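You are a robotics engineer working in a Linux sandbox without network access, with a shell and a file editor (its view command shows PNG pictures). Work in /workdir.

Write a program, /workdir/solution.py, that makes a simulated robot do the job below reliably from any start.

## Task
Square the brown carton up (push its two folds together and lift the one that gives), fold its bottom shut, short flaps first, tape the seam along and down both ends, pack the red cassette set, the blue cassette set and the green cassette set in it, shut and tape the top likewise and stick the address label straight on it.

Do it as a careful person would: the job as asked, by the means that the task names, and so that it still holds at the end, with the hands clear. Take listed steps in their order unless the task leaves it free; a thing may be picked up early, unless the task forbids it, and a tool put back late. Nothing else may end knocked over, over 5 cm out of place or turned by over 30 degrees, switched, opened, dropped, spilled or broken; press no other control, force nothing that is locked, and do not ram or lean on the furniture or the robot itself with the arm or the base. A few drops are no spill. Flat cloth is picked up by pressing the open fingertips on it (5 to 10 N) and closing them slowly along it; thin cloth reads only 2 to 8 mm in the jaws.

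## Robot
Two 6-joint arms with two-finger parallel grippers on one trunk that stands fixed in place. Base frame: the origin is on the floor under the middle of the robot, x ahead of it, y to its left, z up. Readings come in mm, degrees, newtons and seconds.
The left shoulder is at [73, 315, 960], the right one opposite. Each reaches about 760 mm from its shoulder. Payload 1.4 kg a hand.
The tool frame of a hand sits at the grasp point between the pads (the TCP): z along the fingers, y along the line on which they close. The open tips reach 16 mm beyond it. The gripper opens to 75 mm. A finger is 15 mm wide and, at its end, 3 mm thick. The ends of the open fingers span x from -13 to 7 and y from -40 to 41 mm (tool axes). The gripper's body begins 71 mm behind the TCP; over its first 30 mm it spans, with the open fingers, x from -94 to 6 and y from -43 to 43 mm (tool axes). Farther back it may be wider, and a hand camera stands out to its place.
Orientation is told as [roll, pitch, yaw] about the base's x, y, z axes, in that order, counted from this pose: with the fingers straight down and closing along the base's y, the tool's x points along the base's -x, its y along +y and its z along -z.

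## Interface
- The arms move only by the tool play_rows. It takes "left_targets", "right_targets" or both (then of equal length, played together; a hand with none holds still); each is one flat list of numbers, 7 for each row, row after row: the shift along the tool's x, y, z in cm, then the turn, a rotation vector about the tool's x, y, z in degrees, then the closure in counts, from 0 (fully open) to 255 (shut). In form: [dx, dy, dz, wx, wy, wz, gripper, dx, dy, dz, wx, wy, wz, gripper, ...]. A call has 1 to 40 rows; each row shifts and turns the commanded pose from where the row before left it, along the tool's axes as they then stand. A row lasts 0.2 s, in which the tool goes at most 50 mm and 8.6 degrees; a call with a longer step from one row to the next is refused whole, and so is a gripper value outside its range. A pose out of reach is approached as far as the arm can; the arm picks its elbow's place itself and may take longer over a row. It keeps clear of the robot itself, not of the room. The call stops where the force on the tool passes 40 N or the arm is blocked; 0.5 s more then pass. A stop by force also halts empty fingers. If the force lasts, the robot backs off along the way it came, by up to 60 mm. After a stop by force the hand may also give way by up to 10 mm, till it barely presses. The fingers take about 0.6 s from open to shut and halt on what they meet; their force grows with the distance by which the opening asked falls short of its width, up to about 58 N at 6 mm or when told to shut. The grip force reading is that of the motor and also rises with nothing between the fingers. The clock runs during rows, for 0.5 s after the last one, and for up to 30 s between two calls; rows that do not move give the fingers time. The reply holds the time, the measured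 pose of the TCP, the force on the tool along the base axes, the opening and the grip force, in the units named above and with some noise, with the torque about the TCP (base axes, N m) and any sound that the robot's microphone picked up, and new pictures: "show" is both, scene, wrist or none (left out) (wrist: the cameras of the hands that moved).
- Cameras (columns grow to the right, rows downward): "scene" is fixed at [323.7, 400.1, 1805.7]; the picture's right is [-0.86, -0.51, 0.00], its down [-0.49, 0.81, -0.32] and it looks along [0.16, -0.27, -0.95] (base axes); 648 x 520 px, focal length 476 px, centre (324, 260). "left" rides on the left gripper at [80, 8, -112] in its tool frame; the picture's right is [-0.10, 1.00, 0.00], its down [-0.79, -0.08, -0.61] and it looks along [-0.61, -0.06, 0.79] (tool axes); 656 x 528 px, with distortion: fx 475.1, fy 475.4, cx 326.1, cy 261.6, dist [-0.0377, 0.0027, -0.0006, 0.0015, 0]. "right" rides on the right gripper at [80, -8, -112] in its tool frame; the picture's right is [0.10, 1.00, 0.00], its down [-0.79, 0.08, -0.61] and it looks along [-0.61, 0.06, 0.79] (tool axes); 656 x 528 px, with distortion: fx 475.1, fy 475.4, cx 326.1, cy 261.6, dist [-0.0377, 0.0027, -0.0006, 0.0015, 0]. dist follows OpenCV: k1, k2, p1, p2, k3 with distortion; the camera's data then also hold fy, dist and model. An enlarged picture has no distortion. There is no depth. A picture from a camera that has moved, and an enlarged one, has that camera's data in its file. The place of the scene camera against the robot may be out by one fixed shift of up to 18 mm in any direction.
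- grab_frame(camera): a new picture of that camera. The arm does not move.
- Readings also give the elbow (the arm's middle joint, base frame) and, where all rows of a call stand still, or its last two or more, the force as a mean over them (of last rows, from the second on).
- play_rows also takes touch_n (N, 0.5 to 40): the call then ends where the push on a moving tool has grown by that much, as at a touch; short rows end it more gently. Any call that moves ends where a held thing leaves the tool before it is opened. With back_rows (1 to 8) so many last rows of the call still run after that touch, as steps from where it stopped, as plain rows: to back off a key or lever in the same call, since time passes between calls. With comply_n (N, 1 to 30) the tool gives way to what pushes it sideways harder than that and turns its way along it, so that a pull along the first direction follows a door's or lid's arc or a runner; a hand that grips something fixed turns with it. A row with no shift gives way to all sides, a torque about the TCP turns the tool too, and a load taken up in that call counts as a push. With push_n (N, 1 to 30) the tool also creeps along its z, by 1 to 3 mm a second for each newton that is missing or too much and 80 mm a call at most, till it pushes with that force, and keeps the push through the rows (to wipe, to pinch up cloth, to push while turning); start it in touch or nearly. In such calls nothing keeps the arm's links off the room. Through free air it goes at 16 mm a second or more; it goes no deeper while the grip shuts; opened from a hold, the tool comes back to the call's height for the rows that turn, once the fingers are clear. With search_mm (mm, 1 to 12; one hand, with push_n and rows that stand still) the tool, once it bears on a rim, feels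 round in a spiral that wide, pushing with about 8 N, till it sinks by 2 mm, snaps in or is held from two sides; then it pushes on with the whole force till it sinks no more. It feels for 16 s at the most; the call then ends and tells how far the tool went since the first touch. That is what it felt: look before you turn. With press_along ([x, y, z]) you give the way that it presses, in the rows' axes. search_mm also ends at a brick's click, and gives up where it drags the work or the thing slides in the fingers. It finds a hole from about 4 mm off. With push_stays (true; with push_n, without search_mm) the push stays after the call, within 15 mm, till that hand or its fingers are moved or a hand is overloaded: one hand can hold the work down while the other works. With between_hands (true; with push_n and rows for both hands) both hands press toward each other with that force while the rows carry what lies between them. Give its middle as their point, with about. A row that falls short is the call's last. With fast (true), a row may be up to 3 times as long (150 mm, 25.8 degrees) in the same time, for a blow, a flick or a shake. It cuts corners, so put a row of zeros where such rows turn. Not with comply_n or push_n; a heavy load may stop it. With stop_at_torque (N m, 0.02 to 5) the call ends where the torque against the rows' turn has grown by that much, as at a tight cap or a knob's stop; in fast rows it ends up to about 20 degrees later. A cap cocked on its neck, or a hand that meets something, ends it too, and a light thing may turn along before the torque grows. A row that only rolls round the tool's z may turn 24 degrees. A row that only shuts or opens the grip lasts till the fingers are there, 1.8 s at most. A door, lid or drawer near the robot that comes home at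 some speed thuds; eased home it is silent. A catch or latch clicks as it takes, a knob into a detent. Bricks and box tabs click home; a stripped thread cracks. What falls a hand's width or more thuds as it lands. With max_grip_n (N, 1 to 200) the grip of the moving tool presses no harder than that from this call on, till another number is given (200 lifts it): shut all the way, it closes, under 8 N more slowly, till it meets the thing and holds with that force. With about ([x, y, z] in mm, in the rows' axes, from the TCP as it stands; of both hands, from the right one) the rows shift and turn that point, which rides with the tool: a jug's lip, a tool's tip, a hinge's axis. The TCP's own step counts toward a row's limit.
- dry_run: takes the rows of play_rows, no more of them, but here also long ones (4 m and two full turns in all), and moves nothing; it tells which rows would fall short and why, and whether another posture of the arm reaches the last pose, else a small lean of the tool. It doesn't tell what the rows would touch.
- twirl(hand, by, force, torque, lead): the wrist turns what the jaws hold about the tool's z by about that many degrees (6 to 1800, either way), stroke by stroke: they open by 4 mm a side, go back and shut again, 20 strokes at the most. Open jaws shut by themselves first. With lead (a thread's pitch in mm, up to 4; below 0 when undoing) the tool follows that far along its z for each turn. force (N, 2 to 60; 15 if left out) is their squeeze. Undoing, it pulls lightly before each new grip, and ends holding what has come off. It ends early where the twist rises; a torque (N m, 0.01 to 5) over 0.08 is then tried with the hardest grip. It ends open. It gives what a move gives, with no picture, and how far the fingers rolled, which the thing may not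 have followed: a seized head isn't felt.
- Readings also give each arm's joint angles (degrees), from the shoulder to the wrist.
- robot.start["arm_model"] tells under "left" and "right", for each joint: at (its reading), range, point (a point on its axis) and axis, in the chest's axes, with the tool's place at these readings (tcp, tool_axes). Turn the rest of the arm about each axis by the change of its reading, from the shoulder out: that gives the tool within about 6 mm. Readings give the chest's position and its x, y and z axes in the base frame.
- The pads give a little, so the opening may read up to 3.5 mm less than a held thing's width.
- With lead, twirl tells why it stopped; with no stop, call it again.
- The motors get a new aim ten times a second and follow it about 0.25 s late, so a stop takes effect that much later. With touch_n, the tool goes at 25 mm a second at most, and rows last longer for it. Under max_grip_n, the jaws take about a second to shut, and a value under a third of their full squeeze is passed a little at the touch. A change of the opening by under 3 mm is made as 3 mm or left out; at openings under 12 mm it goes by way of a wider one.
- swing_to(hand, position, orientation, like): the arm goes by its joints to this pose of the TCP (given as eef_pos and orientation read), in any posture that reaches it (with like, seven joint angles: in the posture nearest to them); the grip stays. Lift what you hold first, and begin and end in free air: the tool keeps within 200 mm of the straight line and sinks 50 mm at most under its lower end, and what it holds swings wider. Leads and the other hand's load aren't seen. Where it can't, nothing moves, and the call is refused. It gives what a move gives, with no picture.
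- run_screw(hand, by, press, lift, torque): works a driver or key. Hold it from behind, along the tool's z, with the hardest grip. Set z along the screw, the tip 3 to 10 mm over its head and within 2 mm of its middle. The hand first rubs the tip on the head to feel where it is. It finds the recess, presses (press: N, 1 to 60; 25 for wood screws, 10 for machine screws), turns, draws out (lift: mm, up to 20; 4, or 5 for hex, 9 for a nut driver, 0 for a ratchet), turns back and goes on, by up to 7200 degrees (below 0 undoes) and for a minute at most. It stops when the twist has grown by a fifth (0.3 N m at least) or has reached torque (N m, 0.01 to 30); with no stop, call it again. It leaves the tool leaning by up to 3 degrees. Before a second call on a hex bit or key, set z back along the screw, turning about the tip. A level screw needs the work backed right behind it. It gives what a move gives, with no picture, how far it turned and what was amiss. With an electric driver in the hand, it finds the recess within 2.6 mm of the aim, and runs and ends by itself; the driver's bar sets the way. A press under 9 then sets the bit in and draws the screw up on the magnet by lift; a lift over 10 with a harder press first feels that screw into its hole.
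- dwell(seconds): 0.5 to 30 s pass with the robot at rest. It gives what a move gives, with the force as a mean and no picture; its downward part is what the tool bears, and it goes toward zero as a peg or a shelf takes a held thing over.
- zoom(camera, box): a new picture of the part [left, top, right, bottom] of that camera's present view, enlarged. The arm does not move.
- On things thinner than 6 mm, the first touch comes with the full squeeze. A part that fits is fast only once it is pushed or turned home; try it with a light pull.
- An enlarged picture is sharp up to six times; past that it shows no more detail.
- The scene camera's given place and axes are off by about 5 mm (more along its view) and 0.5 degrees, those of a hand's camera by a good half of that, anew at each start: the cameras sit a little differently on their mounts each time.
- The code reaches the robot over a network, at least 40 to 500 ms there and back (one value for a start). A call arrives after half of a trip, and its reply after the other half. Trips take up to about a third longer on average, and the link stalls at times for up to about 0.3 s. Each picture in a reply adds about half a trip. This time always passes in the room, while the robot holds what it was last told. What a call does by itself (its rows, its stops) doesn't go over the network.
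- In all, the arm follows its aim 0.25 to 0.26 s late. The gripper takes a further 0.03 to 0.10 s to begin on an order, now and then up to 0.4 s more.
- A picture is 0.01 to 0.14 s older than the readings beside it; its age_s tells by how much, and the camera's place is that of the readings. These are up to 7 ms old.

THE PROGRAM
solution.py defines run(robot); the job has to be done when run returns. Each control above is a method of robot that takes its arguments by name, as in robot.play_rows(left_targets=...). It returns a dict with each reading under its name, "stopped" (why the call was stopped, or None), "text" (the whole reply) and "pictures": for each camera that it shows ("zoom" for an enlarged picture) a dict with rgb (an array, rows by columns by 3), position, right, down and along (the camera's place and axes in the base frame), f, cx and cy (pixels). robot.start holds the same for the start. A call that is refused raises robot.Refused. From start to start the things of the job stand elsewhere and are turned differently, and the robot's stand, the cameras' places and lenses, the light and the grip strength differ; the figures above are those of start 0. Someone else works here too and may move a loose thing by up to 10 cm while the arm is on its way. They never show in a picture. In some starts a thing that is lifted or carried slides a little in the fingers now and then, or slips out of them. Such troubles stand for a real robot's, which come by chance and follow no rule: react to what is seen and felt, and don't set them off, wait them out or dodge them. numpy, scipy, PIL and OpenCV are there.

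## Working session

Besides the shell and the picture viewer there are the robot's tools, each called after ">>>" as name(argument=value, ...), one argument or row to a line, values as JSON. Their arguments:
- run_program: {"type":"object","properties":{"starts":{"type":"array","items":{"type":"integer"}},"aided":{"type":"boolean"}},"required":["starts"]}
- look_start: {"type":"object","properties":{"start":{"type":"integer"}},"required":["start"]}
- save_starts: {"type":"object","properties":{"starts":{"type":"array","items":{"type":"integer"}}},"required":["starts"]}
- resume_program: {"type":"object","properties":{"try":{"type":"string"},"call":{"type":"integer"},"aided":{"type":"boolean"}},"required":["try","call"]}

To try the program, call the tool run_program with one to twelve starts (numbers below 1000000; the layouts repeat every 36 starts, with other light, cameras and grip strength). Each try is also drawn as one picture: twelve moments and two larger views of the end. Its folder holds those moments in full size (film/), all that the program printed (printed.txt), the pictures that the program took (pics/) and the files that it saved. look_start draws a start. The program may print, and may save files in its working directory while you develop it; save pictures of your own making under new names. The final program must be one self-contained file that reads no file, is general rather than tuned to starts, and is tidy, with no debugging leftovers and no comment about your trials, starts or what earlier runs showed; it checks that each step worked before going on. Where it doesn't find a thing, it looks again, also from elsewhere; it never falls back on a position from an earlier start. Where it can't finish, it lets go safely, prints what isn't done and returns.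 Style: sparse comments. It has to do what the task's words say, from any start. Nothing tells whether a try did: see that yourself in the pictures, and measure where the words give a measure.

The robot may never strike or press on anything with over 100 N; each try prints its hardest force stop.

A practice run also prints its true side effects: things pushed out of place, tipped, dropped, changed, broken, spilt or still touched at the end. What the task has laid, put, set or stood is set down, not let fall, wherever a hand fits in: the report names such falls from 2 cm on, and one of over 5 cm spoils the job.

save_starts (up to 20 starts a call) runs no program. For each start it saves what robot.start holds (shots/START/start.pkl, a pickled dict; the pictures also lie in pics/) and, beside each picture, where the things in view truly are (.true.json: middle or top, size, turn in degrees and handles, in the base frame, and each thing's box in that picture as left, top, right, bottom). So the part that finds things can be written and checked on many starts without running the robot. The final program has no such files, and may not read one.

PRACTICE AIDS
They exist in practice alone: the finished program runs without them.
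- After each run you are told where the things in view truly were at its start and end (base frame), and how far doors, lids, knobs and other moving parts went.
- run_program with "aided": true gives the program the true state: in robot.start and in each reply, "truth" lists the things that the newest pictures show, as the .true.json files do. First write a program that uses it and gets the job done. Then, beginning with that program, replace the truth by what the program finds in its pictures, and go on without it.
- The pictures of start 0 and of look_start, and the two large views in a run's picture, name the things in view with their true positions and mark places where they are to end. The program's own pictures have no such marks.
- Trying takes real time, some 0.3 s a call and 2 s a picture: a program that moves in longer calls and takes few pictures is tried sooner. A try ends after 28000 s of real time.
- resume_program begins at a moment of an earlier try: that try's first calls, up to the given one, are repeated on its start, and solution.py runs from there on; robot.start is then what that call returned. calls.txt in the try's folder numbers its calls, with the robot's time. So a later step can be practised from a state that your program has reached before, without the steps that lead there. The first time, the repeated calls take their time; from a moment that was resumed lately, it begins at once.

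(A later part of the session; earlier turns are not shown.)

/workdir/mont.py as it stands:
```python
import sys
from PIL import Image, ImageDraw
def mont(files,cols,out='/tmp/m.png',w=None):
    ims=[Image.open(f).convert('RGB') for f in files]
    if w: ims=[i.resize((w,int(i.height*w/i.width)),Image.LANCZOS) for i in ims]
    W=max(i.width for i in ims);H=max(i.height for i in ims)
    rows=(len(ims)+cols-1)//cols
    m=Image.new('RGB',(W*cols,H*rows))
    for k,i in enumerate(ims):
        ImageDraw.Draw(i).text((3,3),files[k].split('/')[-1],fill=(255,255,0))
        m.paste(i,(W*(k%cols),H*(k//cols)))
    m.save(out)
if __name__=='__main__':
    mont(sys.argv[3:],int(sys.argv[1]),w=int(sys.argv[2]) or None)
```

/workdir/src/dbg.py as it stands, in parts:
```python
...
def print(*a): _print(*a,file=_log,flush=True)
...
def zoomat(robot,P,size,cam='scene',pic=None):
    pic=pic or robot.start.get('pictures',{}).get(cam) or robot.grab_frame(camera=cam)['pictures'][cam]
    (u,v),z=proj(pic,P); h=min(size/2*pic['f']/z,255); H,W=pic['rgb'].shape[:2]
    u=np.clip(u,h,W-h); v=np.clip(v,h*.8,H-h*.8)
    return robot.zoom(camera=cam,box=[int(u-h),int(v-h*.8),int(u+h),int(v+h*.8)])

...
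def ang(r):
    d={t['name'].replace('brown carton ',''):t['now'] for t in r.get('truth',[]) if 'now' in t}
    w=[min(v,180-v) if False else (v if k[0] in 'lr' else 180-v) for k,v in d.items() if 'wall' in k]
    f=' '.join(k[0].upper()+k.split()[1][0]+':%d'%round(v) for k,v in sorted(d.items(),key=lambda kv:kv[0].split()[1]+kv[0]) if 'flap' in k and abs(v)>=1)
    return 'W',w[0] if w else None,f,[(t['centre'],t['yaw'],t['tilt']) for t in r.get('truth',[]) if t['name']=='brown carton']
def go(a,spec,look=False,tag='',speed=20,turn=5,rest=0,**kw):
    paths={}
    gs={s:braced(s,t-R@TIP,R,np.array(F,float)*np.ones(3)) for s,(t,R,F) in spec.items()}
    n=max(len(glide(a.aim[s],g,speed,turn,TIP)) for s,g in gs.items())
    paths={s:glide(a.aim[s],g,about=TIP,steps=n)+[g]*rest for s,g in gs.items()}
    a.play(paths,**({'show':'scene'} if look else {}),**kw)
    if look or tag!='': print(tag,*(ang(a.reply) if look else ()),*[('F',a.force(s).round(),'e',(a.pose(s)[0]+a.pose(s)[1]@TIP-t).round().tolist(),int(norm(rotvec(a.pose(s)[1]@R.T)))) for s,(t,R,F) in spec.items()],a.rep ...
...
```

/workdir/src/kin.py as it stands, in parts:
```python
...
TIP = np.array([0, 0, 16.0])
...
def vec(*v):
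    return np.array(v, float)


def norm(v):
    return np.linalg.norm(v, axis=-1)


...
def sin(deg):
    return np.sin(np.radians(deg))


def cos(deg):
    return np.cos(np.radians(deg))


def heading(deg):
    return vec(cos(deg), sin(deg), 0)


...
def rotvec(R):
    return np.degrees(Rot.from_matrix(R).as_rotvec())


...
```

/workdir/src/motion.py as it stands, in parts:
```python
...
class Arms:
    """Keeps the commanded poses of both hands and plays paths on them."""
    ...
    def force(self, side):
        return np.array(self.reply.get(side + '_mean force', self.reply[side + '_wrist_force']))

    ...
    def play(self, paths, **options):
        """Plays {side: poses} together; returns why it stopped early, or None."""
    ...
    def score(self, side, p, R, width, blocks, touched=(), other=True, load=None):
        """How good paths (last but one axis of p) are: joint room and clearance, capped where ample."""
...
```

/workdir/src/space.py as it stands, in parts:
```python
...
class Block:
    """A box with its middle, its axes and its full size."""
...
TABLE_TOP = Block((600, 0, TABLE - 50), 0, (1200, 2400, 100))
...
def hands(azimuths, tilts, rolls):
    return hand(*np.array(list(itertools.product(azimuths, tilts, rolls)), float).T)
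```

```bash
cd /workdir; cat src/kin.py src/space.py src/motion.py
```

```text
import itertools

import cv2
import numpy as np
from scipy import ndimage
from scipy.optimize import least_squares
from scipy.spatial.transform import Rotation as Rot

X, Y, Z = np.eye(3)
SIDES = ('left', 'right')
OTHER = {'left': 'right', 'right': 'left'}
SIGN = {'left': -1.0, 'right': 1.0}
DOWN = np.diag([-1.0, 1.0, -1.0])
AHEAD = np.array([[0, 0, 1.0], [0, 1, 0], [-1, 0, 0]])
LIMITS = np.array([[-148, 173], [-88, 118], [2, 175], [-88, 88], [2, 178], [-118, 118]], float)
UPPER, FORE, FORE_ANGLE = 264.0, np.hypot(245, 60), np.arctan2(60, 245)
TIP = np.array([0, 0, 16.0])
TABLE = 740.0
STIFFNESS = np.array([360, 400, 400, 14, 13.5, 14])


def vec(*v):
    return np.array(v, float)


def norm(v):
    return np.linalg.norm(v, axis=-1)


def unit(v):
    return np.asarray(v, float) / norm(v)[..., None]


def sin(deg):
    return np.sin(np.radians(deg))


def cos(deg):
    return np.cos(np.radians(deg))


def heading(deg):
    return vec(cos(deg), sin(deg), 0)


def bearing(v):
    return np.degrees(np.arctan2(v[1], v[0]))


def wrap(deg, period=360.0):
    return (deg + period / 2) % period - period / 2


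def rot(axis, deg):
    """Rotation matrix, or a stack of them for an array of angles."""
    k = np.cross(np.eye(3), unit(axis))
    deg = np.asarray(deg, float)[..., None, None]
    return np.eye(3) + sin(deg) * k + (1 - cos(deg)) * (k @ k)


def rotvec(R):
    return np.degrees(Rot.from_matrix(R).as_rotvec())


def from_rotvec(w):
    return Rot.from_rotvec(np.radians(w)).as_matrix()


def from_rpy(rpy):
    return Rot.from_euler('xyz', rpy, degrees=True).as_matrix() @ DOWN


def frame(z, y):
    """Tool axes with the fingers along z, closing as nearly as can be along y."""
    z = unit(z)
    y = unit(y - z * (z @ y))
    return np.column_stack([np.cross(y, z), y, z])


def forward(side, q):
    """TCP, tool axes and the (origin, axes) of upper arm, forearm and wrist, for one or many postures."""
    s, q = SIGN[side], np.moveaxis(np.asarray(q, float), -1, 0)
    R0 = rot(Z, s * q[0])
    shoulder = vec(60, -300 * s, 960) + R0 @ vec(20, 0, 0)
    R1 = R0 @ rot(Y, q[1])
    elbow = shoulder + R1 @ vec(0, 0, UPPER)
    R2 = R1 @ rot(Y, q[2] - 90)
    wrist = elbow + R2 @ vec(245, 0, 60)
    R3 = R2 @ rot(Y, q[3])
    R5 = R3 @ rot(Z, -s * (q[4] - 90)) @ rot(X, s * q[5])
    tcp = wrist + R3 @ vec(74, 0, 0) + R5 @ vec(166.3, 0, -44)
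    return tcp, R5 @ AHEAD, ((shoulder, R1), (elbow, R2), (wrist, R3))


def inverse(side, p, R):
    """Joint angles for one or many poses, and the degrees left to the nearest limit."""
    s = SIGN[side]
    x, y, z = np.moveaxis(p - R @ vec(44, 0, 166.3) - vec(60, -300 * s, 960), -1, 0)
    azimuth = np.degrees(np.arctan2(y, x))
    M = rot(Z, -azimuth) @ R @ AHEAD.T
    pitch = wrap(np.degrees(np.arctan2(-M[..., 2, 0], M[..., 0, 0])) - 60) + 60
    yaw = np.degrees(np.arcsin(np.clip(M[..., 1, 0], -1, 1)))
    M = rot(Z, -yaw) @ rot(Y, -pitch) @ M
    roll = np.degrees(np.arctan2(M[..., 2, 1], M[..., 1, 1]))
    r, h = np.hypot(x, y) - 20 - 74 * cos(pitch), z + 74 * sin(pitch)
    d = np.hypot(r, h)
    bend = np.arccos(np.clip((d * d - UPPER ** 2 - FORE ** 2) / (2 * UPPER * FORE), -1, 1))
    lean = np.degrees(np.arctan2(r, h) - np.arctan2(FORE * np.sin(bend), UPPER + FORE * np.cos(bend)))
    elbow = np.degrees(bend + FORE_ANGLE)
    q = np.stack([s * azimuth, lean, elbow, pitch - lean - elbow + 90, 90 - s * yaw, s * roll], -1)
    room = np.minimum(q - LIMITS[:, 0], LIMITS[:, 1] - q).min(-1)
    return q, np.minimum(room, (UPPER + FORE - d) / 2)


def jacobian(side, q):
    """Shift in mm and turn in degrees of the tool for each degree of each joint."""
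    p, R, _ = forward(side, np.vstack([q, q + 0.01 * np.eye(6)]))
    return np.hstack([p[1:] - p[0], rotvec(R[1:] @ R[0].T)]).T / 0.01


def braced(side, p, R, force, at=TIP):
    """The pose to ask for so that the soft joints hold the tool at (p, R) while its point at pushes with force."""
    q = inverse(side, p, R)[0]
    torque = jacobian(side, q).T @ np.concatenate([np.degrees(force), np.cross(R @ at, force)]) / 1000
    return forward(side, q + np.degrees(torque / STIFFNESS))[:2]
# Balls (x, y, z, radius) that cover the arm's links, the hand and one finger.
LINK_BALLS = (
    np.array([(0, 0, z, 42) for z in (70, 135, 200, 264)], float),
    np.array([(x, 0, 60, r) for x, r in ((40, 40), (90, 34), (140, 32), (190, 34), (245, 44))], float),
    np.array([(40, 0, 0, 34), (74, 0, 38, 34), (74, 0, 62, 32)], float))
HAND_BALLS = np.array([(x, y, -78, 14) for x in (-83, -57, -31, -5) for y in (-31, 0, 31)]
                      + [(-85, 0, -102, 14), (-44, 0, -112, 30), (-44, 0, -140, 30), (-44, 0, -168, 34)]
                      + [(x, 0, -126, 9) for x in (5, 25, 45, 65)] + [(88, 0, -123, 21)], float)
FINGER_BALLS = np.array([(1, 1, 12, 4), (2, 2, -3, 4), (-16, 2, -3, 4), (0, 5, -25, 6), (-16, 5, -25, 6),
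                         (-34, 5, -25, 6), (-3, 10, -50, 10), (-27, 10, -50, 10), (-52, 10, -50, 10),
                         (-84, 10, -61, 10)], float)


class Block:
    """A box with its middle, its axes and its full size."""

    def __init__(self, middle, axes, size):
        self.middle, self.size = np.array(middle, float), np.array(size, float)
        self.axes = rot(Z, axes) if np.isscalar(axes) else axes

    def distance(self, points):
        d = np.abs((points - self.middle) @ self.axes) - self.size / 2
        return norm(np.maximum(d, 0)) + np.minimum(d.max(-1), 0)


def place_balls(balls, p, R):
    centres = p[..., None, :] + balls[:, :3] @ np.swapaxes(R, -1, -2)
    return np.concatenate([centres, np.broadcast_to(balls[:, 3:], centres.shape[:-1] + (1,))], -1)


def arm_balls(side, q, width, load=None, tips=True):
    """Balls round the arm in postures q; without tips the finger ends are left out."""
    p, R, links = forward(side, q)
    finger = FINGER_BALLS[0 if tips else 3:] + vec(0, width / 2, 0, 0)
    hand = [HAND_BALLS, finger, finger * vec(1, -1, 1, 1)] + ([] if load is None else [load])
    parts = [place_balls(b, *link) for b, link in zip(LINK_BALLS, links)]
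    return np.concatenate(parts + [place_balls(np.concatenate(hand), p, R)], -2)


def gap(balls, blocks):
    """The least distance between the balls and the blocks."""
    least = np.full(balls.shape[:-2], 1e3)
    for block in blocks:
        least = np.minimum(least, (block.distance(balls[..., :3]) - balls[..., 3]).min(-1))
    return least


def gap_between(a, b):
    d = norm(a[..., :, None, :3] - b[..., None, :, :3])
    return (d - a[..., :, None, 3] - b[..., None, :, 3]).min((-1, -2))


TABLE_TOP = Block((600, 0, TABLE - 50), 0, (1200, 2400, 100))
ROBOT_BODY = [Block((0, 0, 870), 0, (330, 900, 50)), Block((0, 0, 1200), 0, (70, 70, 700)),
              Block((0, 0, 1620), 0, (260, 420, 220))]


def hand(azimuth, tilt, roll=0.0):
    """Tool axes: fingers lean from straight down toward azimuth, then the hand rolls about them."""
    return rot(Z, azimuth) @ rot(Y, -np.asarray(tilt, float)) @ DOWN @ rot(Z, roll)


def hands(azimuths, tilts, rolls):
    return hand(*np.array(list(itertools.product(azimuths, tilts, rolls)), float).T)
class Trouble(Exception):
    """A step did not work."""


def glide(a, b, speed=30.0, turn=6.0, about=None, steps=None):
    """Poses along the straight way from pose a to pose b; about is the tool point that goes straight."""
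    about = np.zeros(3) if about is None else about
    w = rotvec(a[1].T @ b[1])
    pa, pb = a[0] + a[1] @ about, b[0] + b[1] @ about
    far = max(np.linalg.norm(pb - pa), np.linalg.norm(b[0] - a[0]))
    n = steps or int(max(1, np.ceil(far / speed), np.ceil(np.linalg.norm(w) / turn)))
    path = []
    for t in np.arange(1, n + 1) / n:
        R = a[1] @ from_rotvec(w * t)
        path.append((pa + (pb - pa) * t - R @ about, R))
    return path


class Arms:
    """Keeps the commanded poses of both hands and plays paths on them."""

    def __init__(self, robot):
        self.robot = robot
        self.reply = robot.start
        self.aim = {s: self.pose(s) for s in SIDES}
        self.closure = {s: 0 if self.opening(s) > 70 else 255 for s in SIDES}
        self.load = {s: None for s in SIDES}
        self.random = np.random.default_rng(0)

    def pose(self, side):
        return np.array(self.reply[side + '_eef_pos']), from_rpy(self.reply[side + '_orientation'])

    def joints(self, side):
        return np.delete(self.reply[side + '_joint angles'], 2)

    def opening(self, side):
        return self.reply[side + '_opening']

    def force(self, side):
        return np.array(self.reply.get(side + '_mean force', self.reply[side + '_wrist_force']))

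    def rows(self, side, path):
        p0, R0 = self.aim[side]
        rows = []
        for p, R, *closure in path:
            if closure:
                self.closure[side] = closure[0]
            rows += [*(R0.T @ (p - p0) / 10), *rotvec(R0.T @ R), self.closure[side]]
            p0, R0 = p, R
        return [float(v) for v in rows]

    def play(self, paths, **options):
        """Plays {side: poses} together; returns why it stopped early, or None."""
        count = max(len(p) for p in paths.values())
        paths = {s: list(p) + [p[-1] if p else self.aim[s]] * (count - len(p)) for s, p in paths.items()}
        for first in range(0, count, 40):
            part = {s: p[first:first + 40] for s, p in paths.items()}
            targets = {s + '_targets': self.rows(s, p) for s, p in part.items()}
            self.reply = self.robot.play_rows(**targets, **options)
            stopped = self.reply['stopped'] or ('out of reach' in self.reply['text'] and 'out of reach')
            for s, p in part.items():
                self.aim[s] = self.pose(s) if stopped else p[-1][:2]
            if stopped:
                return stopped
        return None

    def move(self, side, p, R=None, speed=30.0, turn=6.0, about=None, rest=0, **options):
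        goal = (np.array(p, float), self.aim[side][1] if R is None else R)
        return self.play({side: glide(self.aim[side], goal, speed, turn, about) + [goal] * rest}, **options)

    def shift(self, side, d, **options):
        return self.move(side, self.aim[side][0] + d, **options)

    def grip(self, side, width, **options):
        self.closure[side] = int(np.clip(255 * (1 - width / 75), 0, 255))
        self.play({side: [self.aim[side]]}, **options)
        return self.opening(side)

    def posture(self, side):
        return inverse(side, *self.aim[side])[0]

    def width(self, side):
        return max(self.opening(side), 75 * (1 - self.closure[side] / 255))

    def balls(self, side):
        return arm_balls(side, self.posture(side), self.width(side), self.load[side])

    def clearance(self, side, q, blocks, other=True):
        balls = arm_balls(side, q, self.width(side), self.load[side])
        clear = np.minimum(gap(balls, blocks), gap(balls[..., 4:, :], ROBOT_BODY))
        return np.minimum(clear, gap_between(balls, self.balls(OTHER[side])) - 5) if other else clear

    def route(self, side, goal, blocks, margin=25.0):
        """Postures from here to the goal between which the joints can turn evenly without a knock."""
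        start = self.posture(side)
        ends = np.clip(self.clearance(side, np.array([start, goal]), blocks) - 3, -50, margin)
        tcp = forward(side, np.array([start, goal]))[0]

        def free(a, b):
            q = np.linspace(a, b, int(np.abs(a - b).max() / 2.5) + 2)
            p = forward(side, q)[0]
            need = np.minimum(margin, (ends + 0.2 * norm(p[:, None] - tcp)).min(-1))
            return (self.clearance(side, q, blocks) >= need).all()

        if free(start, goal):
            return [start, goal]
        trees = [[start]], [[goal]]
        for pose, tree in zip((self.aim[side], forward(side, goal)), trees):
            for d in (Z * 60, Z * 150, pose[1][:, 2] * -80, pose[1][:, 2] * -80 + Z * 80):
                q, room = inverse(side, pose[0] + d, pose[1])
                if room > 1 and free(tree[0][0], q):
                    tree.append([tree[0][0], q])
        pairs = sorted(itertools.product(*trees), key=lambda t: len(t[0]) + len(t[1]))
        for a, b in pairs:
            if free(a[-1], b[-1]):
                return a + b[::-1]
        for attempt in range(400):
            q = (start + goal) / 2 + vec(0, -20, -10, 0, 0, 0) + self.random.normal(0, 12 + attempt / 10, 6)
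            q = np.clip(q, LIMITS[:, 0] + 8, LIMITS[:, 1] - 8)
            q[2] = max(q[2], 35)
            if self.clearance(side, q, blocks) < margin or norm(inverse(side, *forward(side, q)[:2])[0] - q) > 1:
                continue
            reached = []
            for tree in trees:
                branch = next((b for b in tree[:12] if free(b[-1], q)), None)
                if branch is not None:
                    reached.append(branch)
                    tree.append(branch + [q])
            if len(reached) == 2:
                return reached[0] + [q] + reached[1][::-1]
        raise Trouble(f'no free way for the {side} arm')

    def travel_path(self, side, p, R, blocks, speed=42.0, turn=7.5, margin=25.0):
        goal, room = inverse(side, np.array(p, float), R)
        if room < 0 or self.clearance(side, goal, blocks) < -3:
            raise Trouble(f'the {side} arm cannot get to its place')
        stops = self.route(side, goal, blocks, margin)
        q = np.concatenate([np.linspace(a, b, 60) for a, b in zip(stops, stops[1:])])
        ps, Rs, _ = forward(side, q)
        cost = np.maximum.reduce([norm(np.diff(ps, axis=0)) / speed, np.abs(np.diff(q, axis=0)).max(-1) / 12,
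                                  norm(rotvec(np.swapaxes(Rs[:-1], 1, 2) @ Rs[1:])) / turn])
        cost = np.concatenate([[0], np.cumsum(cost + 1e-6)])
        at = np.linspace(0, cost[-1], int(cost[-1]) + 2)[1:]
        at = np.insert(at, -1, at[-1] - 0.3 * at[0])
        return list(zip(*forward(side, np.column_stack([np.interp(at, cost, j) for j in q.T]))[:2]))

    def travel(self, side, p, R, blocks, speed=42.0, turn=7.5, margin=25.0, **options):
        return self.play({side: self.travel_path(side, p, R, blocks, speed, turn, margin)}, **options)

    def score(self, side, p, R, width, blocks, touched=(), other=True, load=None):
        """How good paths (last but one axis of p) are: joint room and clearance, capped where ample."""
        q, room = inverse(side, p, R)
        score = np.minimum(room.min(-1), 15) - 30 * (np.abs(np.diff(q, axis=-2)) > 120).any((-1, -2))
        for part in np.array_split(np.flatnonzero(score > 0), 1 + room.size // 400):
            balls = arm_balls(side, q[part], width, load)
            clear = np.minimum(gap(balls, blocks), gap(balls[..., 4:, :], ROBOT_BODY))
            clear = np.minimum(clear, gap(arm_balls(side, q[part], width, tips=False), touched) + 6)
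            if other:
                clear = np.minimum(clear, gap_between(balls, self.balls(OTHER[side])) - 8)
            score[part] = np.minimum(score[part], clear.min(-1) * 0.75)
        return score

    def lag(self, side, at=TIP):
        (p, R), (aim, axes) = self.pose(side), self.aim[side]
        return aim + axes @ at - p - R @ at

    def feel(self, side, way, far, step=5.0, at=TIP):
        """Creeps along way until the tool's point at stays behind; returns where that point is, or None."""
        free = self.lag(side, at) @ way
        for _ in range(int(np.ceil(far / step))):
            self.shift(side, way * step, speed=step / 2)
            if self.reply['stopped'] or self.lag(side, at) @ way - free > 2.5:
                p, R = self.pose(side)
                return p + R @ at
        return None

    def park(self, side, blocks):
        self.travel(side, *forward(side, vec(-40, -5, 88, 75, 90, 0))[:2], blocks)

    def point(self, side, at=TIP):
        p, R = self.pose(side)
        return p + R @ at

    def settle(self, side, goal, at=TIP, within=0.8, mask=1.0):
        """Corrects the command until the tool's point at reads as goal."""
        for _ in range(4):
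            miss = (goal - self.point(side, at)) * mask
            if norm(miss) < within:
                break
            self.shift(side, miss * min(1.0, 8 / norm(miss)), speed=4)
```

```bash
cd /workdir; cat src/dbg.py src/cam.py src/x1.py; cat mk.sh fake.py log.sh last.sh
```

```text
np.set_printoptions(precision=1,suppress=True,linewidth=200)
import pickle
_log=open('log.txt','w')
_print=print
def print(*a): _print(*a,file=_log,flush=True)
def rep(a,k,tag=''):
    p,R=a.pose(k); cp,cR=a.aim[k]
    print(tag,k[0],'t',a.reply['time'],'p',p,'e',p-cp,'re',rotvec(R@cR.T),'F',a.force(k),'T',a.reply[k+'_wrist_torque'],'op',a.opening(k),(a.reply['stopped'] or '')[:70])
def truth(r,*names):
    for t in r.get('truth',[]):
        if any(n in t['name'] for n in names): print('  ',t['name'].replace('brown carton','bc'),{k:v for k,v in t.items() if k in('centre','yaw','tilt','now')})
def angles(r):
    print('  ',' '.join(t['name'].replace('brown carton ','').replace(' flap','').replace(' ','-')+':%d'%t['now'] for t in r.get('truth',[]) if 'now' in t),[(t['centre'],t['yaw'],t['tilt']) for t in r.get('truth',[]) if t['name']=='brown carton'])
def proj(pic,P):
    d=np.array(P)-pic['position']; z=d@pic['along']
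    return vec(pic['cx']+pic['f']*(d@pic['right'])/z,pic['cy']+pic['f']*(d@pic['down'])/z),z
def zoomat(robot,P,size,cam='scene',pic=None):
    pic=pic or robot.start.get('pictures',{}).get(cam) or robot.grab_frame(camera=cam)['pictures'][cam]
    (u,v),z=proj(pic,P); h=min(size/2*pic['f']/z,255); H,W=pic['rgb'].shape[:2]
    u=np.clip(u,h,W-h); v=np.clip(v,h*.8,H-h*.8)
    return robot.zoom(camera=cam,box=[int(u-h),int(v-h*.8),int(u+h),int(v+h*.8)])

def true_blocks(things):
    return [Block(t['centre'],t['yaw'],t['size']) for t in things if t['name'] in('cassette set','label feeder','red tape gun','leaflet')]
def torq(a,k):
    q=a.joints(k); J=jacobian(k,q)
    tau=J[:3].T@a.force(k)/1000*57.3+J[3:].T@np.array(a.reply[k+'_wrist_torque'])
    print('   dq',q-a.posture(k),'tau',np.array2string(tau,precision=2))
def wall(r):
    return [(t['name'][13:],t['now']) for t in r.get('truth',[]) if 'wall' in t['name']][:1],[(t['centre'],t['tilt']) for t in r.get('truth',[]) if t['name']=='brown carton']
def ang(r):
    d={t['name'].replace('brown carton ',''):t['now'] for t in r.get('truth',[]) if 'now' in t}
    w=[min(v,180-v) if False else (v if k[0] in 'lr' else 180-v) for k,v in d.items() if 'wall' in k]
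    f=' '.join(k[0].upper()+k.split()[1][0]+':%d'%round(v) for k,v in sorted(d.items(),key=lambda kv:kv[0].split()[1]+kv[0]) if 'flap' in k and abs(v)>=1)
    return 'W',w[0] if w else None,f,[(t['centre'],t['yaw'],t['tilt']) for t in r.get('truth',[]) if t['name']=='brown carton']
def go(a,spec,look=False,tag='',speed=20,turn=5,rest=0,**kw):
    paths={}
    gs={s:braced(s,t-R@TIP,R,np.array(F,float)*np.ones(3)) for s,(t,R,F) in spec.items()}
    n=max(len(glide(a.aim[s],g,speed,turn,TIP)) for s,g in gs.items())
    paths={s:glide(a.aim[s],g,about=TIP,steps=n)+[g]*rest for s,g in gs.items()}
    a.play(paths,**({'show':'scene'} if look else {}),**kw)
    if look or tag!='': print(tag,*(ang(a.reply) if look else ()),*[('F',a.force(s).round(),'e',(a.pose(s)[0]+a.pose(s)[1]@TIP-t).round().tolist(),int(norm(rotvec(a.pose(s)[1]@R.T)))) for s,(t,R,F) in spec.items()],a.reply['stopped'] or '')
def watch(a,s,T,azs,B,els=(10,15,20,25,30,35,40,50),ds=(170,210,250,300,350)):
    best=None
    for az in azs:
      for el in els:
        for d in ds:
          for off in(8,15,22):
            cam=T-d*(heading(az)*cos(el)-Z*sin(el)); R=hand(az,90-(el-off)-37.6,0)
            p=cam-R@vec(80,-8*SIGN[s],-112)
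            if best is not None and el+d/20>=best[0]: continue
            if a.score(s,p[None,None],R[None,None],a.width(s),B)[0]>8: best=(el+d/20,p,R,az,el,d,off)
    print('watch',best[3:]); a.travel(s,best[1],best[2],B,show='wrist')
    return a.reply['pictures'][s]
class View:
    """A picture without distortion and the camera that took it."""

    def __init__(self, picture):
        self.rgb = np.ascontiguousarray(picture['rgb'])
        self.K = np.array([[picture['f'], 0, picture['cx'] - 0.5],
                           [0, picture.get('fy', picture['f']), picture['cy'] - 0.5], [0, 0, 1]])
        if picture.get('dist') is not None:
            self.rgb = cv2.undistort(self.rgb, self.K, np.array(picture['dist'], float))
        self.p = np.array(picture['position'], float)
        self.R = Rot.from_matrix(np.column_stack([picture[k] for k in ('right', 'down', 'along')])).as_matrix()
        self.size = self.rgb.shape[1::-1]

    def project(self, points):
        d = (np.asarray(points, float) - self.p) @ self.R
        return d[..., :2] / np.maximum(d[..., 2:], 1.0) * self.K.diagonal()[:2] + self.K[:2, 2]

    def rays(self, pixels):
        xy = (np.asarray(pixels, float) - self.K[:2, 2]) / self.K.diagonal()[:2]
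        return np.concatenate([xy, np.ones_like(xy[..., :1])], -1) @ self.R.T

    def on_level(self, pixels, z):
        d = self.rays(pixels)
        return self.p + d * (z - self.p[2]) / d[..., 2:]
OB=[Block((334,405,776),-81,(112,37,72)),Block((346,212,776),174,(112,37,72)),Block((508,344,776),-116,(112,37,72)),Block((325,-416,777),-71,(120,140,76)),Block((538,-452,769),-99,(307,125,58)),Block((754,-14,873),-98,(420,193,265)),Block((489,1,746),-88,(340,240,14))]
def run(robot):
    a=Arms(robot)
    c=vec(487,71,740); u=heading(-88); v=np.cross(Z,u); A=c-u*100
    P=lambda uu,vv,z=0: A+u*uu+v*vv+Z*z
    az=bearing(v); B=OB+[TABLE_TOP]
    a.closure={s:255 for s in SIDES}
    a.park('right',B)
    L=lambda t: hand(az,t,90)
    tau=22
    a.travel('left',P(115,-135,50)-L(tau)@TIP,L(tau),B); a.shift('left',-Z*36,speed=15)
    pic=watch(a,'right',P(115,-150,5),(80,88),B,ds=(210,250,300))
    Zm=lambda: zoomat(robot,P(115,-118,8),50,'right',pic)
    t=a.feel('left',-Z,25); rep(a,'left'); z0=0 if t is None else t[2]-740+2; print('z0',z0); Zm()
    go(a,{'left':(P(115,-135,z0+5.5),L(tau),0)}); a.settle('left',P(115,-135,z0+5.5),mask=Z); print(a.point('left')-P(115,-135,z0))
    a.shift('left',v*12,speed=6); a.settle('left',P(115,-135,z0+5.5),mask=Z);
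    a.shift('left',v*14,speed=4,show='scene'); print(a.point('left')-P(115,-135,z0),*ang(a.reply)); Zm()
    t=a.feel('left',-Z,12,step=3); rep(a,'left'); t=a.point('left'); print(t-P(115,-135,z0)); Zm()
    go(a,{'left':(t+Z*2,L(35),-Z*10)},True,'tilt',turn=3); Zm()
    RR=hand(bearing(-u)-30,45,70)
    a.travel('right',P(365,-30,40)-RR@TIP,RR,B); a.shift('right',-Z*28,speed=15)
    t=a.feel('right',-Z,25,step=4); rep(a,'right'); z1=0 if t is None else t[2]-740+1
    go(a,{'right':(P(365,-30,z1),RR,0)}); go(a,{'right':(P(334,-30,z1),RR,0)},True,'under',speed=8)
    last=2
    for th in(10,20,30,15,2,30,45,60,45,30,15):
        path=[(P(200,-30,z1-1)+(u*cos(t)+Z*sin(t))*np.interp(t,[2,30],[134,128])+(u*sin(t)-Z*cos(t))*4-RR@TIP,RR) for t in np.linspace(last,th,5)[1:]]; last=th
        a.play({'right':path},show='scene'); print(th,*ang(a.reply),a.force('right'),a.force('left'),a.reply['stopped'] or '')
        if th in (20,60): zoomat(robot,P(150,0,60),450)
        if a.reply['stopped'] or (th==20 and ang(a.reply)[1]==2): break
#!/bin/bash
cd /workdir; for f in "$@"; do cat src/$f.py; echo; echo; done > solution.py; python3 -m py_compile solution.py
# kinematic dry run of solution.py: reports rows out of reach
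import sys,pickle,copy
import numpy as np
g={}; exec(compile(open('/workdir/solution.py').read(),'solution.py','exec'),g)
g['to_rpy']=lambda R: g['Rot'].from_matrix(R@g['DOWN']).as_euler('xyz',degrees=True)
class Fake:
    class Refused(Exception): pass
    def __init__(s,arg):
        s.start=pickle.load(open(f'/workdir/shots/{arg}/start.pkl','rb')); s.r=copy.copy(s.start); s.n=0
        s.P={k:(np.array(s.r[k+'_eef_pos']),g['from_rpy'](s.r[k+'_orientation'])) for k in g['SIDES']}
    def play_rows(s,**kw):
        s.n+=1
        for k in g['SIDES']:
            rows=kw.get(k+'_targets')
            if not rows: continue
            p,R=s.P[k]; worst=(99,)
            for i,r in enumerate(np.reshape(rows,(-1,7))):
                if np.linalg.norm(r[:3])>5 or np.linalg.norm(r[3:6])>8.6: print('!!LONG',s.n,k,i,r)
                p=p+R@r[:3]*10; R=R@g['from_rotvec'](r[3:6]); q,room=g['inverse'](k,p,R)
                if room<worst[0]: worst=(room,i,p.round(),q.round())
            if worst[0]<2: print('!!REACH call',s.n,k,worst)
            s.P[k]=(p,R); s.r=dict(s.r); s.r[k+'_eef_pos']=list(p); s.r[k+'_orientation']=list(g['to_rpy'](R)); s.r[k+'_joint angles']=list(np.insert(q,2,0))
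        return s.r
    def __getattr__(s,n): return lambda **k: s.r
g['ang']=lambda r:(0,9)
for n in('rep','angles','truth','torq'): g[n]=lambda *a,**k:None
g['wall']=lambda r:([('x',20)],0)
g['zoomat']=lambda *a,**k:None
g['run'](Fake(sys.argv[1]))
#!/bin/bash
cd /workdir; d=$(ls -dt runs/* | head -1); echo $d; tail -${1:-60} $d/log.txt | sed 's/array//g; s/np.float64//g; s/[][(),]/ /g; s/  */ /g' | cut -c1-${2:-190}
#!/bin/bash
# last.sh COLS WIDTH [glob] : montage of the pictures of the newest run
cd /workdir; d=$(ls -dt runs/* | head -1); python3 mont.py $1 $2 $(ls $d/pics/${3:-*zoom}.png | tail -${4:-24})
```

```bash
cd /workdir; python3 - <<'E'
s=open('src/x1.py').read()
i=s.index("    last=2")
s=s[:i]+'''    last=2
    for th in(15,30,50,70,90,110,90,70,50,70,100,130,150,130,110,90,70,50):
        path=[(P(200,-30,z1-1)+(u*cos(t)+Z*sin(t))*np.interp(t,[2,30,90],[134,128,115])+(u*sin(t)-Z*cos(t))*4-RR@TIP,RR) for t in np.linspace(last,th,5)[1:]]; last=th
        a.play({'right':path},show='scene'); print(th,*ang(a.reply),a.force('right'),a.force('left'),a.reply['stopped'] or '')
        if th in (90,150): zoomat(robot,P(150,0,60),450)
        if a.reply['stopped'] or (th==30 and ang(a.reply)[1]==2): break
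    zoomat(robot,P(150,0,60),450)
'''
s=s.replace("L(35)","L(42)").replace("; Zm()","")
open('src/x1.py','w').write(s)
E
./mk.sh kin space motion dbg x1 && python3 fake.py 13
```

```text
(no output)
```

>>> run_program(
  starts=[13],
  aided=true,
)

```text
start 13: the program crashed; ended at 51 s after 38 calls; force stops 0; side effects: post carton right bottom is still touched; post carton front bottom is still touched; picture: runs/029_start13/film.png
truly, at the start (base frame, mm): brown carton middle [487.0, 71.0, 742.0], turned -88.0 degrees; cassette set middle [334.0, 405.0, 776.0], turned -81.0 degrees; brown carton inside top [444.0, 70.0, 813.0], turned -88.0 degrees; cassette set middle [346.0, 212.0, 776.0], turned 174.0 degrees; cassette set middle [508.0, 344.0, 776.0], turned -116.0 degrees; address label middle [305.0, -424.0, 815.0], turned -71.0 degrees; brown carton back bottom flap middle [408.0, -72.0, 751.0], turned to 0.0 degrees (shut 90.0, open 0.0); brown carton front bottom flap middle [403.0, 68.0, 742.0], turned to 0.0 degrees (shut 90.0, open 0.0); brown carton left bottom flap middle [406.0, 98.0, 748.0], turned to 0.0 degrees (shut 90.0, open 0.0); brown carton back wall middle [492.0, -68.0, 751.0], turned to 178.0 degrees (shut 90.0, open 0.0); brown carton left wall middle [485.0, 102.0, 748.0], turned to 2.0 degrees (shut 90.0, open 0.0); brown carton back top flap middle [576.0, -65.0, 751.0], turned to 0.0 degrees (shut 90.0, open 0.0); brown carton front top flap middle [570.0, 75.0, 742.0], turned to 0.0 degrees (shut 90.0, open 0.0); brown carton left top flap middle [565.0, 105.0, 748.0], turned to 0.0 degrees (shut 90.0, open 0.0); label feeder middle [330.0, -416.0, 777.0], turned -71.0 degrees
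truly, at the end (base frame, mm): brown carton middle [496.0, 85.0, 742.0], turned -87.0 degrees; cassette set middle [334.0, 405.0, 776.0], turned -81.0 degrees; brown carton inside top [454.0, 83.0, 813.0], turned -87.0 degrees; cassette set middle [346.0, 217.0, 776.0], turned -180.0 degrees; cassette set middle [508.0, 344.0, 776.0], turned -116.0 degrees; address label middle [305.0, -424.0, 815.0], turned -71.0 degrees; brown carton front bottom flap middle [412.0, 81.0, 742.0], turned to -0.0 degrees (shut 90.0, open 0.0); brown carton right bottom flap middle [420.0, -5.0, 812.0], turned to -0.0 degrees (shut 90.0, open 0.0); brown carton right wall middle [500.0, -1.0, 812.0], turned to 102.6 degrees (shut 90.0, open 0.0); brown carton back bottom flap middle [411.0, 112.0, 882.0], turned to 0.0 degrees (shut 90.0, open 0.0); brown carton right top flap middle [580.0, 3.0, 812.0], turned to -0.0 degrees (shut 90.0, open 0.0); brown carton back wall middle [495.0, 116.0, 882.0], turned to 77.4 degrees (shut 90.0, open 0.0); brown carton left bottom flap middle [410.0, 198.0, 812.0], turned to 0.8 degrees (shut 90.0, open 0.0); brown carton back top flap middle [578.0, 120.0, 882.0], turned to 0.0 degrees (shut 90.0, open 0.0); brown carton left wall middle [490.0, 202.0, 812.0], turned to 102.6 degrees (shut 90.0, open 0.0); brown carton front top flap middle [580.0, 89.0, 742.0], turned to 0.1 degrees (shut 90.0, open 0.0)
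truly, parts that move: brown carton back bottom flap turns from 90 (shut) to 0 (open) degrees: 0 at the start, 0 to 0 on the way, 0 at the end; brown carton front bottom flap turns from 90 (shut) to 0 (open) degrees: 0 at the start, 0 to 1.3 on the way, -0 at the end; brown carton left bottom flap turns from 90 (shut) to 0 (open) degrees: 0 at the start, 0 to 0.8 on the way, 0.8 at the end; brown carton back wall turns from 90 (shut) to 0 (open) degrees: 178 at the start, 77.4 to 178 on the way, 77.4 at the end; brown carton left wall turns from 90 (shut) to 0 (open) degrees: 2 at the start, 2 to 102.6 on the way, 102.6 at the end; brown carton back top flap turns from 90 (shut) to 0 (open) degrees: 0 at the start, 0 to 0 on the way, 0 at the end; brown carton front top flap turns from 90 (shut) to 0 (open) degrees: 0 at the start, 0 to 0.1 on the way, 0.1 at the end; brown carton left top flap turns from 90 (shut) to 0 (open) degrees: 0 at the start, 0 to 0 on the way, 0 at the end
Traceback (most recent call last):
  File "solution.py", line 468, in run
    a.play({'right':path},show='scene'); print(th,*ang(a.reply),a.force('right'),a.force('left'),a.reply['stopped'] or '')
    ~~~~~~^^^^^^^^^^^^^^^^^^^^^^^^^^^^^
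  File "solution.py", line 252, in play
    self.reply = self.robot.play_rows(**targets, **options)
                 ~~~~~~~~~~~~~~~~~~~~^^^^^^^^^^^^^^^^^^^^^^
Refused: row 1 steps farther than a row can; nothing moved
```

```bash
cd /workdir; ./log.sh 24; ./last.sh 3 500
```

```text
runs/029_start13
watch 80 10 300 8 
 l t 15.4 p 347. 52.7 760.1 e 0.4 1.6 6.3 re 0.5 -0.3 0.2 F -2.2 -0.2 8.8 T -0.06 0.06 -0.02 op 0.0 
z0 7.297208172244723
 0.4 2.3 5.2 
 25.6 2.3 4.3 W 2.0 496.0 70.0 742.0 -90.0 0 
 l t 21.4 p 372.2 53.5 763.9 e -0.4 1.5 4.2 re 0.4 0. 0.3 F -1.4 0.9 4.8 T 0.01 0.02 0.01 op 0.0 
 25.6 2.5 1.8 
tilt W 2.0 496.0 70.0 742.0 -90.0 0 'F' -4. 1. 13. 'e' -4.0 -0.0 -1.0 1 
 r t 30.5 p 460. -204.4 757. e -1. 0.5 5.7 re 1.1 0.5 0.2 F -4.7 -6.4 11. T 0.0 0.08 0.06 op 0.0 
under W 2.0 496.0 70.0 742.0 -90.0 0 'F' -2. -7. 6. 'e' -1.0 -5.0 1.0 0 
15 W 10.300000000000011 497.0 71.0 742.0 -90.0 0 0.2 -3.4 -1.9 -1.2 0.2 10.2 
30 W 22.80000000000001 497.0 75.0 742.0 -89.0 0 1.2 -4.4 -1.5 -1.7 0.9 9.7 
50 W 39.80000000000001 496.0 85.0 743.0 -87.0 1 2.5 -5.5 2.2 -1. 1.1 10.2 
70 W 59.599999999999994 Fb:1 496.0 85.0 743.0 -87.0 1 0.5 -2.4 -0.1 -1.2 0.8 10.5 
90 W 77.8 496.0 85.0 742.0 -87.0 0 -1.4 -2.1 -0.5 -1.7 1. 10.9 
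110 W 99.4 496.0 85.0 742.0 -87.0 0 -2.6 -2.9 1.1 -1.3 0.4 10.4 
90 W 80.1 496.0 85.0 742.0 -87.0 0 1.5 -1. -0.2 -1.2 1.2 11.1 
70 W 61.2 496.0 85.0 742.0 -87.0 0 1.6 -1. -1.2 -2.1 1.8 10.6 
50 W 45.9 496.0 85.0 742.0 -87.0 0 0.4 -0.8 0.8 -1.1 1.8 10.7 
70 W 61.4 496.0 85.0 742.0 -87.0 0 -0.5 -1.3 0.1 -1. 1.2 10.4 
100 W 90.3 496.0 85.0 742.0 -87.0 0 -1.4 -2.5 0.7 -2.3 0.5 10.2 
130 W 102.2 496.0 85.0 742.0 -87.0 0 -1.5 -3.3 1.2 -2.3 0.8 10.3 
150 W 102.6 496.0 85.0 742.0 -87.0 0 -1.3 -3.8 0.1 -2.4 1.4 11.9 
```

View /tmp/m.png

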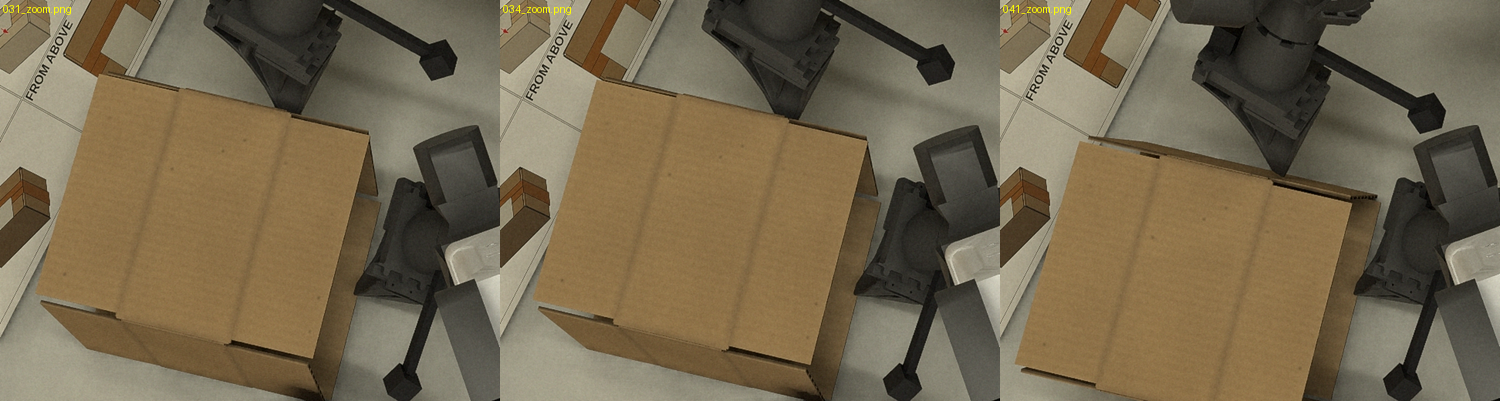

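```bash
cd /workdir; tail -5 runs/029_start13/calls.txt | cut -c1-400
```

```text
33 47.5 s play_rows
34 48.9 s play_rows
35 50.0 s play_rows
36 50.8 s play_rows
37 51.0 s zoom
```

```bash
cd /workdir; cat >> src/dbg.py <<'E'
def pick(a,side,tips,Rs,blocks,touched=(),width=0,other=True,at=TIP,bonus=0):
    tips=np.array(tips,float); p=tips[None]-(Rs@at)[:,None]; RR=np.broadcast_to(Rs[:,None],p.shape+(3,))
    s=a.score(side,p,RR,width,blocks,touched,other); i=int(np.argmax(s+bonus)); print('pick',side,i,'score',round(s[i],1),'ok',int((s>5).sum()),'of',len(s),'z',Rs[i][:,2].round(2).tolist(),'x',Rs[i][:,0].round(2).tolist())
    return Rs[i]
E
cat > src/x2.py <<'E'
OB=[Block((334,405,776),-81,(112,37,72)),Block((346,212,776),174,(112,37,72)),Block((508,344,776),-116,(112,37,72)),Block((325,-416,777),-71,(120,140,76)),Block((538,-452,769),-99,(307,125,58)),Block((754,-14,873),-98,(420,193,265))]
def run(robot):
    a=Arms(robot)
    c=vec(496,85,740); u=heading(-87); v=np.cross(Z,u); A=c-u*100
    P=lambda uu,vv,z=0: A+u*uu+v*vv+Z*z
    B=OB+[TABLE_TOP]
    T=lambda t: P(200,20,4)+(u*cos(t)+Z*sin(t))*110+(u*sin(t)-Z*cos(t))*6
    Rs=hands(range(40,130,10),(40,50,60),range(-120,121,20))
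    R=pick(a,'right',[T(t) for t in (90,120,150,165)],Rs,B,bonus=-norm(rotvec(a.aim['right'][1].T@Rs))/20)
    go(a,{'right':(T(90),R,0)},True,'re')
    last=90
    for th in(120,140,120,100,80,60,100,140,160,140,120,100,80,60,40):
        path=[(T(t)-R@TIP,R) for t in np.linspace(last,th,6)[1:]]; last=th
        s=a.play({'right':path},show='scene'); print(th,*ang(a.reply),a.force('right'),a.force('left'),s or '')
        if s: print(a.reply['text'][:300]); break
    zoomat(robot,P(150,0,60),450)
E
./mk.sh kin space motion dbg x2; echo ok
```

```text
ok
```

>>> resume_program(
  try="029_start13",
  call=34,
  aided=true,
)

```text
start 13: the program ran to its end; ended at 76 s after 17 calls; force stops 0; side effects: none; picture: runs/030_start13/film.png
truly, at the start (base frame, mm): brown carton middle [487.0, 71.0, 742.0], turned -88.0 degrees; cassette set middle [334.0, 405.0, 776.0], turned -81.0 degrees; brown carton inside top [444.0, 70.0, 813.0], turned -88.0 degrees; cassette set middle [346.0, 212.0, 776.0], turned 174.0 degrees; cassette set middle [508.0, 344.0, 776.0], turned -116.0 degrees; address label middle [305.0, -424.0, 815.0], turned -71.0 degrees; brown carton back bottom flap middle [408.0, -72.0, 751.0], turned to 0.0 degrees (shut 90.0, open 0.0); brown carton front bottom flap middle [403.0, 68.0, 742.0], turned to 0.0 degrees (shut 90.0, open 0.0); brown carton left bottom flap middle [406.0, 98.0, 748.0], turned to 0.0 degrees (shut 90.0, open 0.0); brown carton back wall middle [492.0, -68.0, 751.0], turned to 178.0 degrees (shut 90.0, open 0.0); brown carton left wall middle [485.0, 102.0, 748.0], turned to 2.0 degrees (shut 90.0, open 0.0); brown carton back top flap middle [576.0, -65.0, 751.0], turned to 0.0 degrees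 (shut 90.0, open 0.0); brown carton front top flap middle [570.0, 75.0, 742.0], turned to 0.0 degrees (shut 90.0, open 0.0); brown carton left top flap middle [565.0, 105.0, 748.0], turned to 0.0 degrees (shut 90.0, open 0.0); label feeder middle [330.0, -416.0, 777.0], turned -71.0 degrees
truly, at the end (base frame, mm): brown carton middle [501.0, 133.0, 742.0], turned -83.0 degrees; cassette set middle [334.0, 405.0, 776.0], turned -81.0 degrees; brown carton inside top [459.0, 128.0, 813.0], turned -83.0 degrees; cassette set middle [337.0, 272.0, 776.0], turned -134.0 degrees; cassette set middle [507.0, 361.0, 776.0], turned -116.0 degrees; brown carton front bottom flap middle [418.0, 122.0, 742.0], turned to 0.0 degrees (shut 90.0, open 0.0); brown carton right bottom flap middle [435.0, 18.0, 813.0], turned to -0.0 degrees (shut 90.0, open 0.0); brown carton right wall middle [515.0, 29.0, 814.0], turned to 87.0 degrees (shut 90.0, open 0.0); brown carton back bottom flap middle [419.0, 115.0, 886.0], turned to -1.2 degrees (shut 90.0, open 0.0); brown carton right top flap middle [594.0, 39.0, 813.0], turned to -0.0 degrees (shut 90.0, open 0.0); brown carton left bottom flap middle [409.0, 220.0, 814.0], turned to 1.3 degrees (shut 90.0, open 0.0); brown carton back wall middle [502.0, 126.0, 885.0], turned to 93.0 degrees (shut 90.0, open 0.0); brown carton left wall middle [488.0, 231.0, 814.0], turned to 87.0 degrees (shut 90.0, open 0.0); brown carton front top flap middle [584.0, 144.0, 742.0], turned to 0.7 degrees (shut 90.0, open 0.0); leaflet middle [754.0, -14.0, 873.0], turned -98.0 degrees; brown carton back top flap middle [585.0, 137.0, 885.0], turned to 0.0 degrees (shut 90.0, open 0.0)
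truly, parts that move: brown carton back bottom flap turns from 90 (shut) to 0 (open) degrees: 0 at the start, -1.7 to 0 on the way, -1.2 at the end; brown carton front bottom flap turns from 90 (shut) to 0 (open) degrees: 0 at the start, -1.5 to 1.3 on the way, 0 at the end; brown carton left bottom flap turns from 90 (shut) to 0 (open) degrees: 0 at the start, 0 to 4.8 on the way, 1.3 at the end; brown carton back wall turns from 90 (shut) to 0 (open) degrees: 178 at the start, 45 to 178 on the way, 93 at the end; brown carton left wall turns from 90 (shut) to 0 (open) degrees: 2 at the start, 2 to 135 on the way, 87 at the end; brown carton back top flap turns from 90 (shut) to 0 (open) degrees: 0 at the start, 0 to 0 on the way, 0 at the end; brown carton front top flap turns from 90 (shut) to 0 (open) degrees: 0 at the start, 0 to 0.7 on the way, 0.7 at the end; brown carton left top flap turns from 90 (shut) to 0 (open) degrees: 0 at the start, 0 to 0 on the way, 0 at the end
```

```bash
cd /workdir; ./log.sh 24 400
```

```text
runs/030_start13
pick right 127 score 15.0 ok 134 of 351 z 0.22 0.6 -0.77 x -0.97 0.21 -0.11 
re W 87.2 Fb:-1 497.0 86.0 742.0 -87.0 0 'F' -4. -1. 0. 'e' 2.0 -1.0 1.0 0 
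120 W 116.4 Lb:3 497.0 86.0 742.0 -87.0 0 -2.4 -3.6 0.1 -0.7 1.5 9.8 
140 W 135.0 Bb:-2 Fb:-2 Lb:5 497.0 87.0 742.0 -86.0 1 -1.2 -6. 5.3 -1.7 0.1 8.1 
120 W 119.3 Bb:-1 Lb:1 497.0 87.0 742.0 -86.0 0 1.5 0.8 -0.7 0. 2.2 9.1 
100 W 98.4 Bb:-1 Lb:1 497.0 87.0 742.0 -86.0 0 2.3 0.6 0. -0.4 1. 9.8 
80 W 78.5 Bb:-1 Lb:1 497.0 87.0 742.0 -86.0 0 0.6 0. -0.2 -0.8 1.7 9.5 
60 W 78.0 Bb:-1 Lb:1 497.0 87.0 742.0 -86.0 0 2.4 1. -0.2 -1.6 2.1 10.4 
100 W 96.9 Bb:-1 Lb:1 497.0 87.0 742.0 -86.0 0 -1.8 -1.9 -0.4 -1.1 1.1 9.9 
140 W 135.0 Bb:-1 Lb:4 497.0 88.0 742.0 -86.0 0 -2.8 -6.3 5.6 0.1 1.5 6.8 
160 W 135.0 Bb:-1 Lb:4 505.0 128.0 742.0 -82.0 0 0. -7. 16.5 1.2 1.1 7.5 
140 W 121.9 Bb:-1 Lb:1 503.0 129.0 742.0 -82.0 0 0.2 0.2 0.1 0.9 1.8 7.7 
120 W 93.5 Bb:-1 Lb:1 501.0 133.0 742.0 -83.0 0 2. 0.8 -0.5 -1.3 3. 8.4 
100 W 87.0 Bb:-1 Lb:1 501.0 133.0 742.0 -83.0 0 2.3 2.3 0. -0.3 1.7 9. 
80 W 87.0 Bb:-1 Lb:1 501.0 133.0 742.0 -83.0 0 2. 0.4 -0.8 -0.7 0.5 7.4 
60 W 87.0 Bb:-1 Lb:1 501.0 133.0 742.0 -83.0 0 -0.3 0.6 0. 0.4 2. 8.2 
40 W 87.0 Bb:-1 Lb:1 501.0 133.0 742.0 -83.0 0 0.3 -0.2 0.6 -0.6 1.5 8.1 
```

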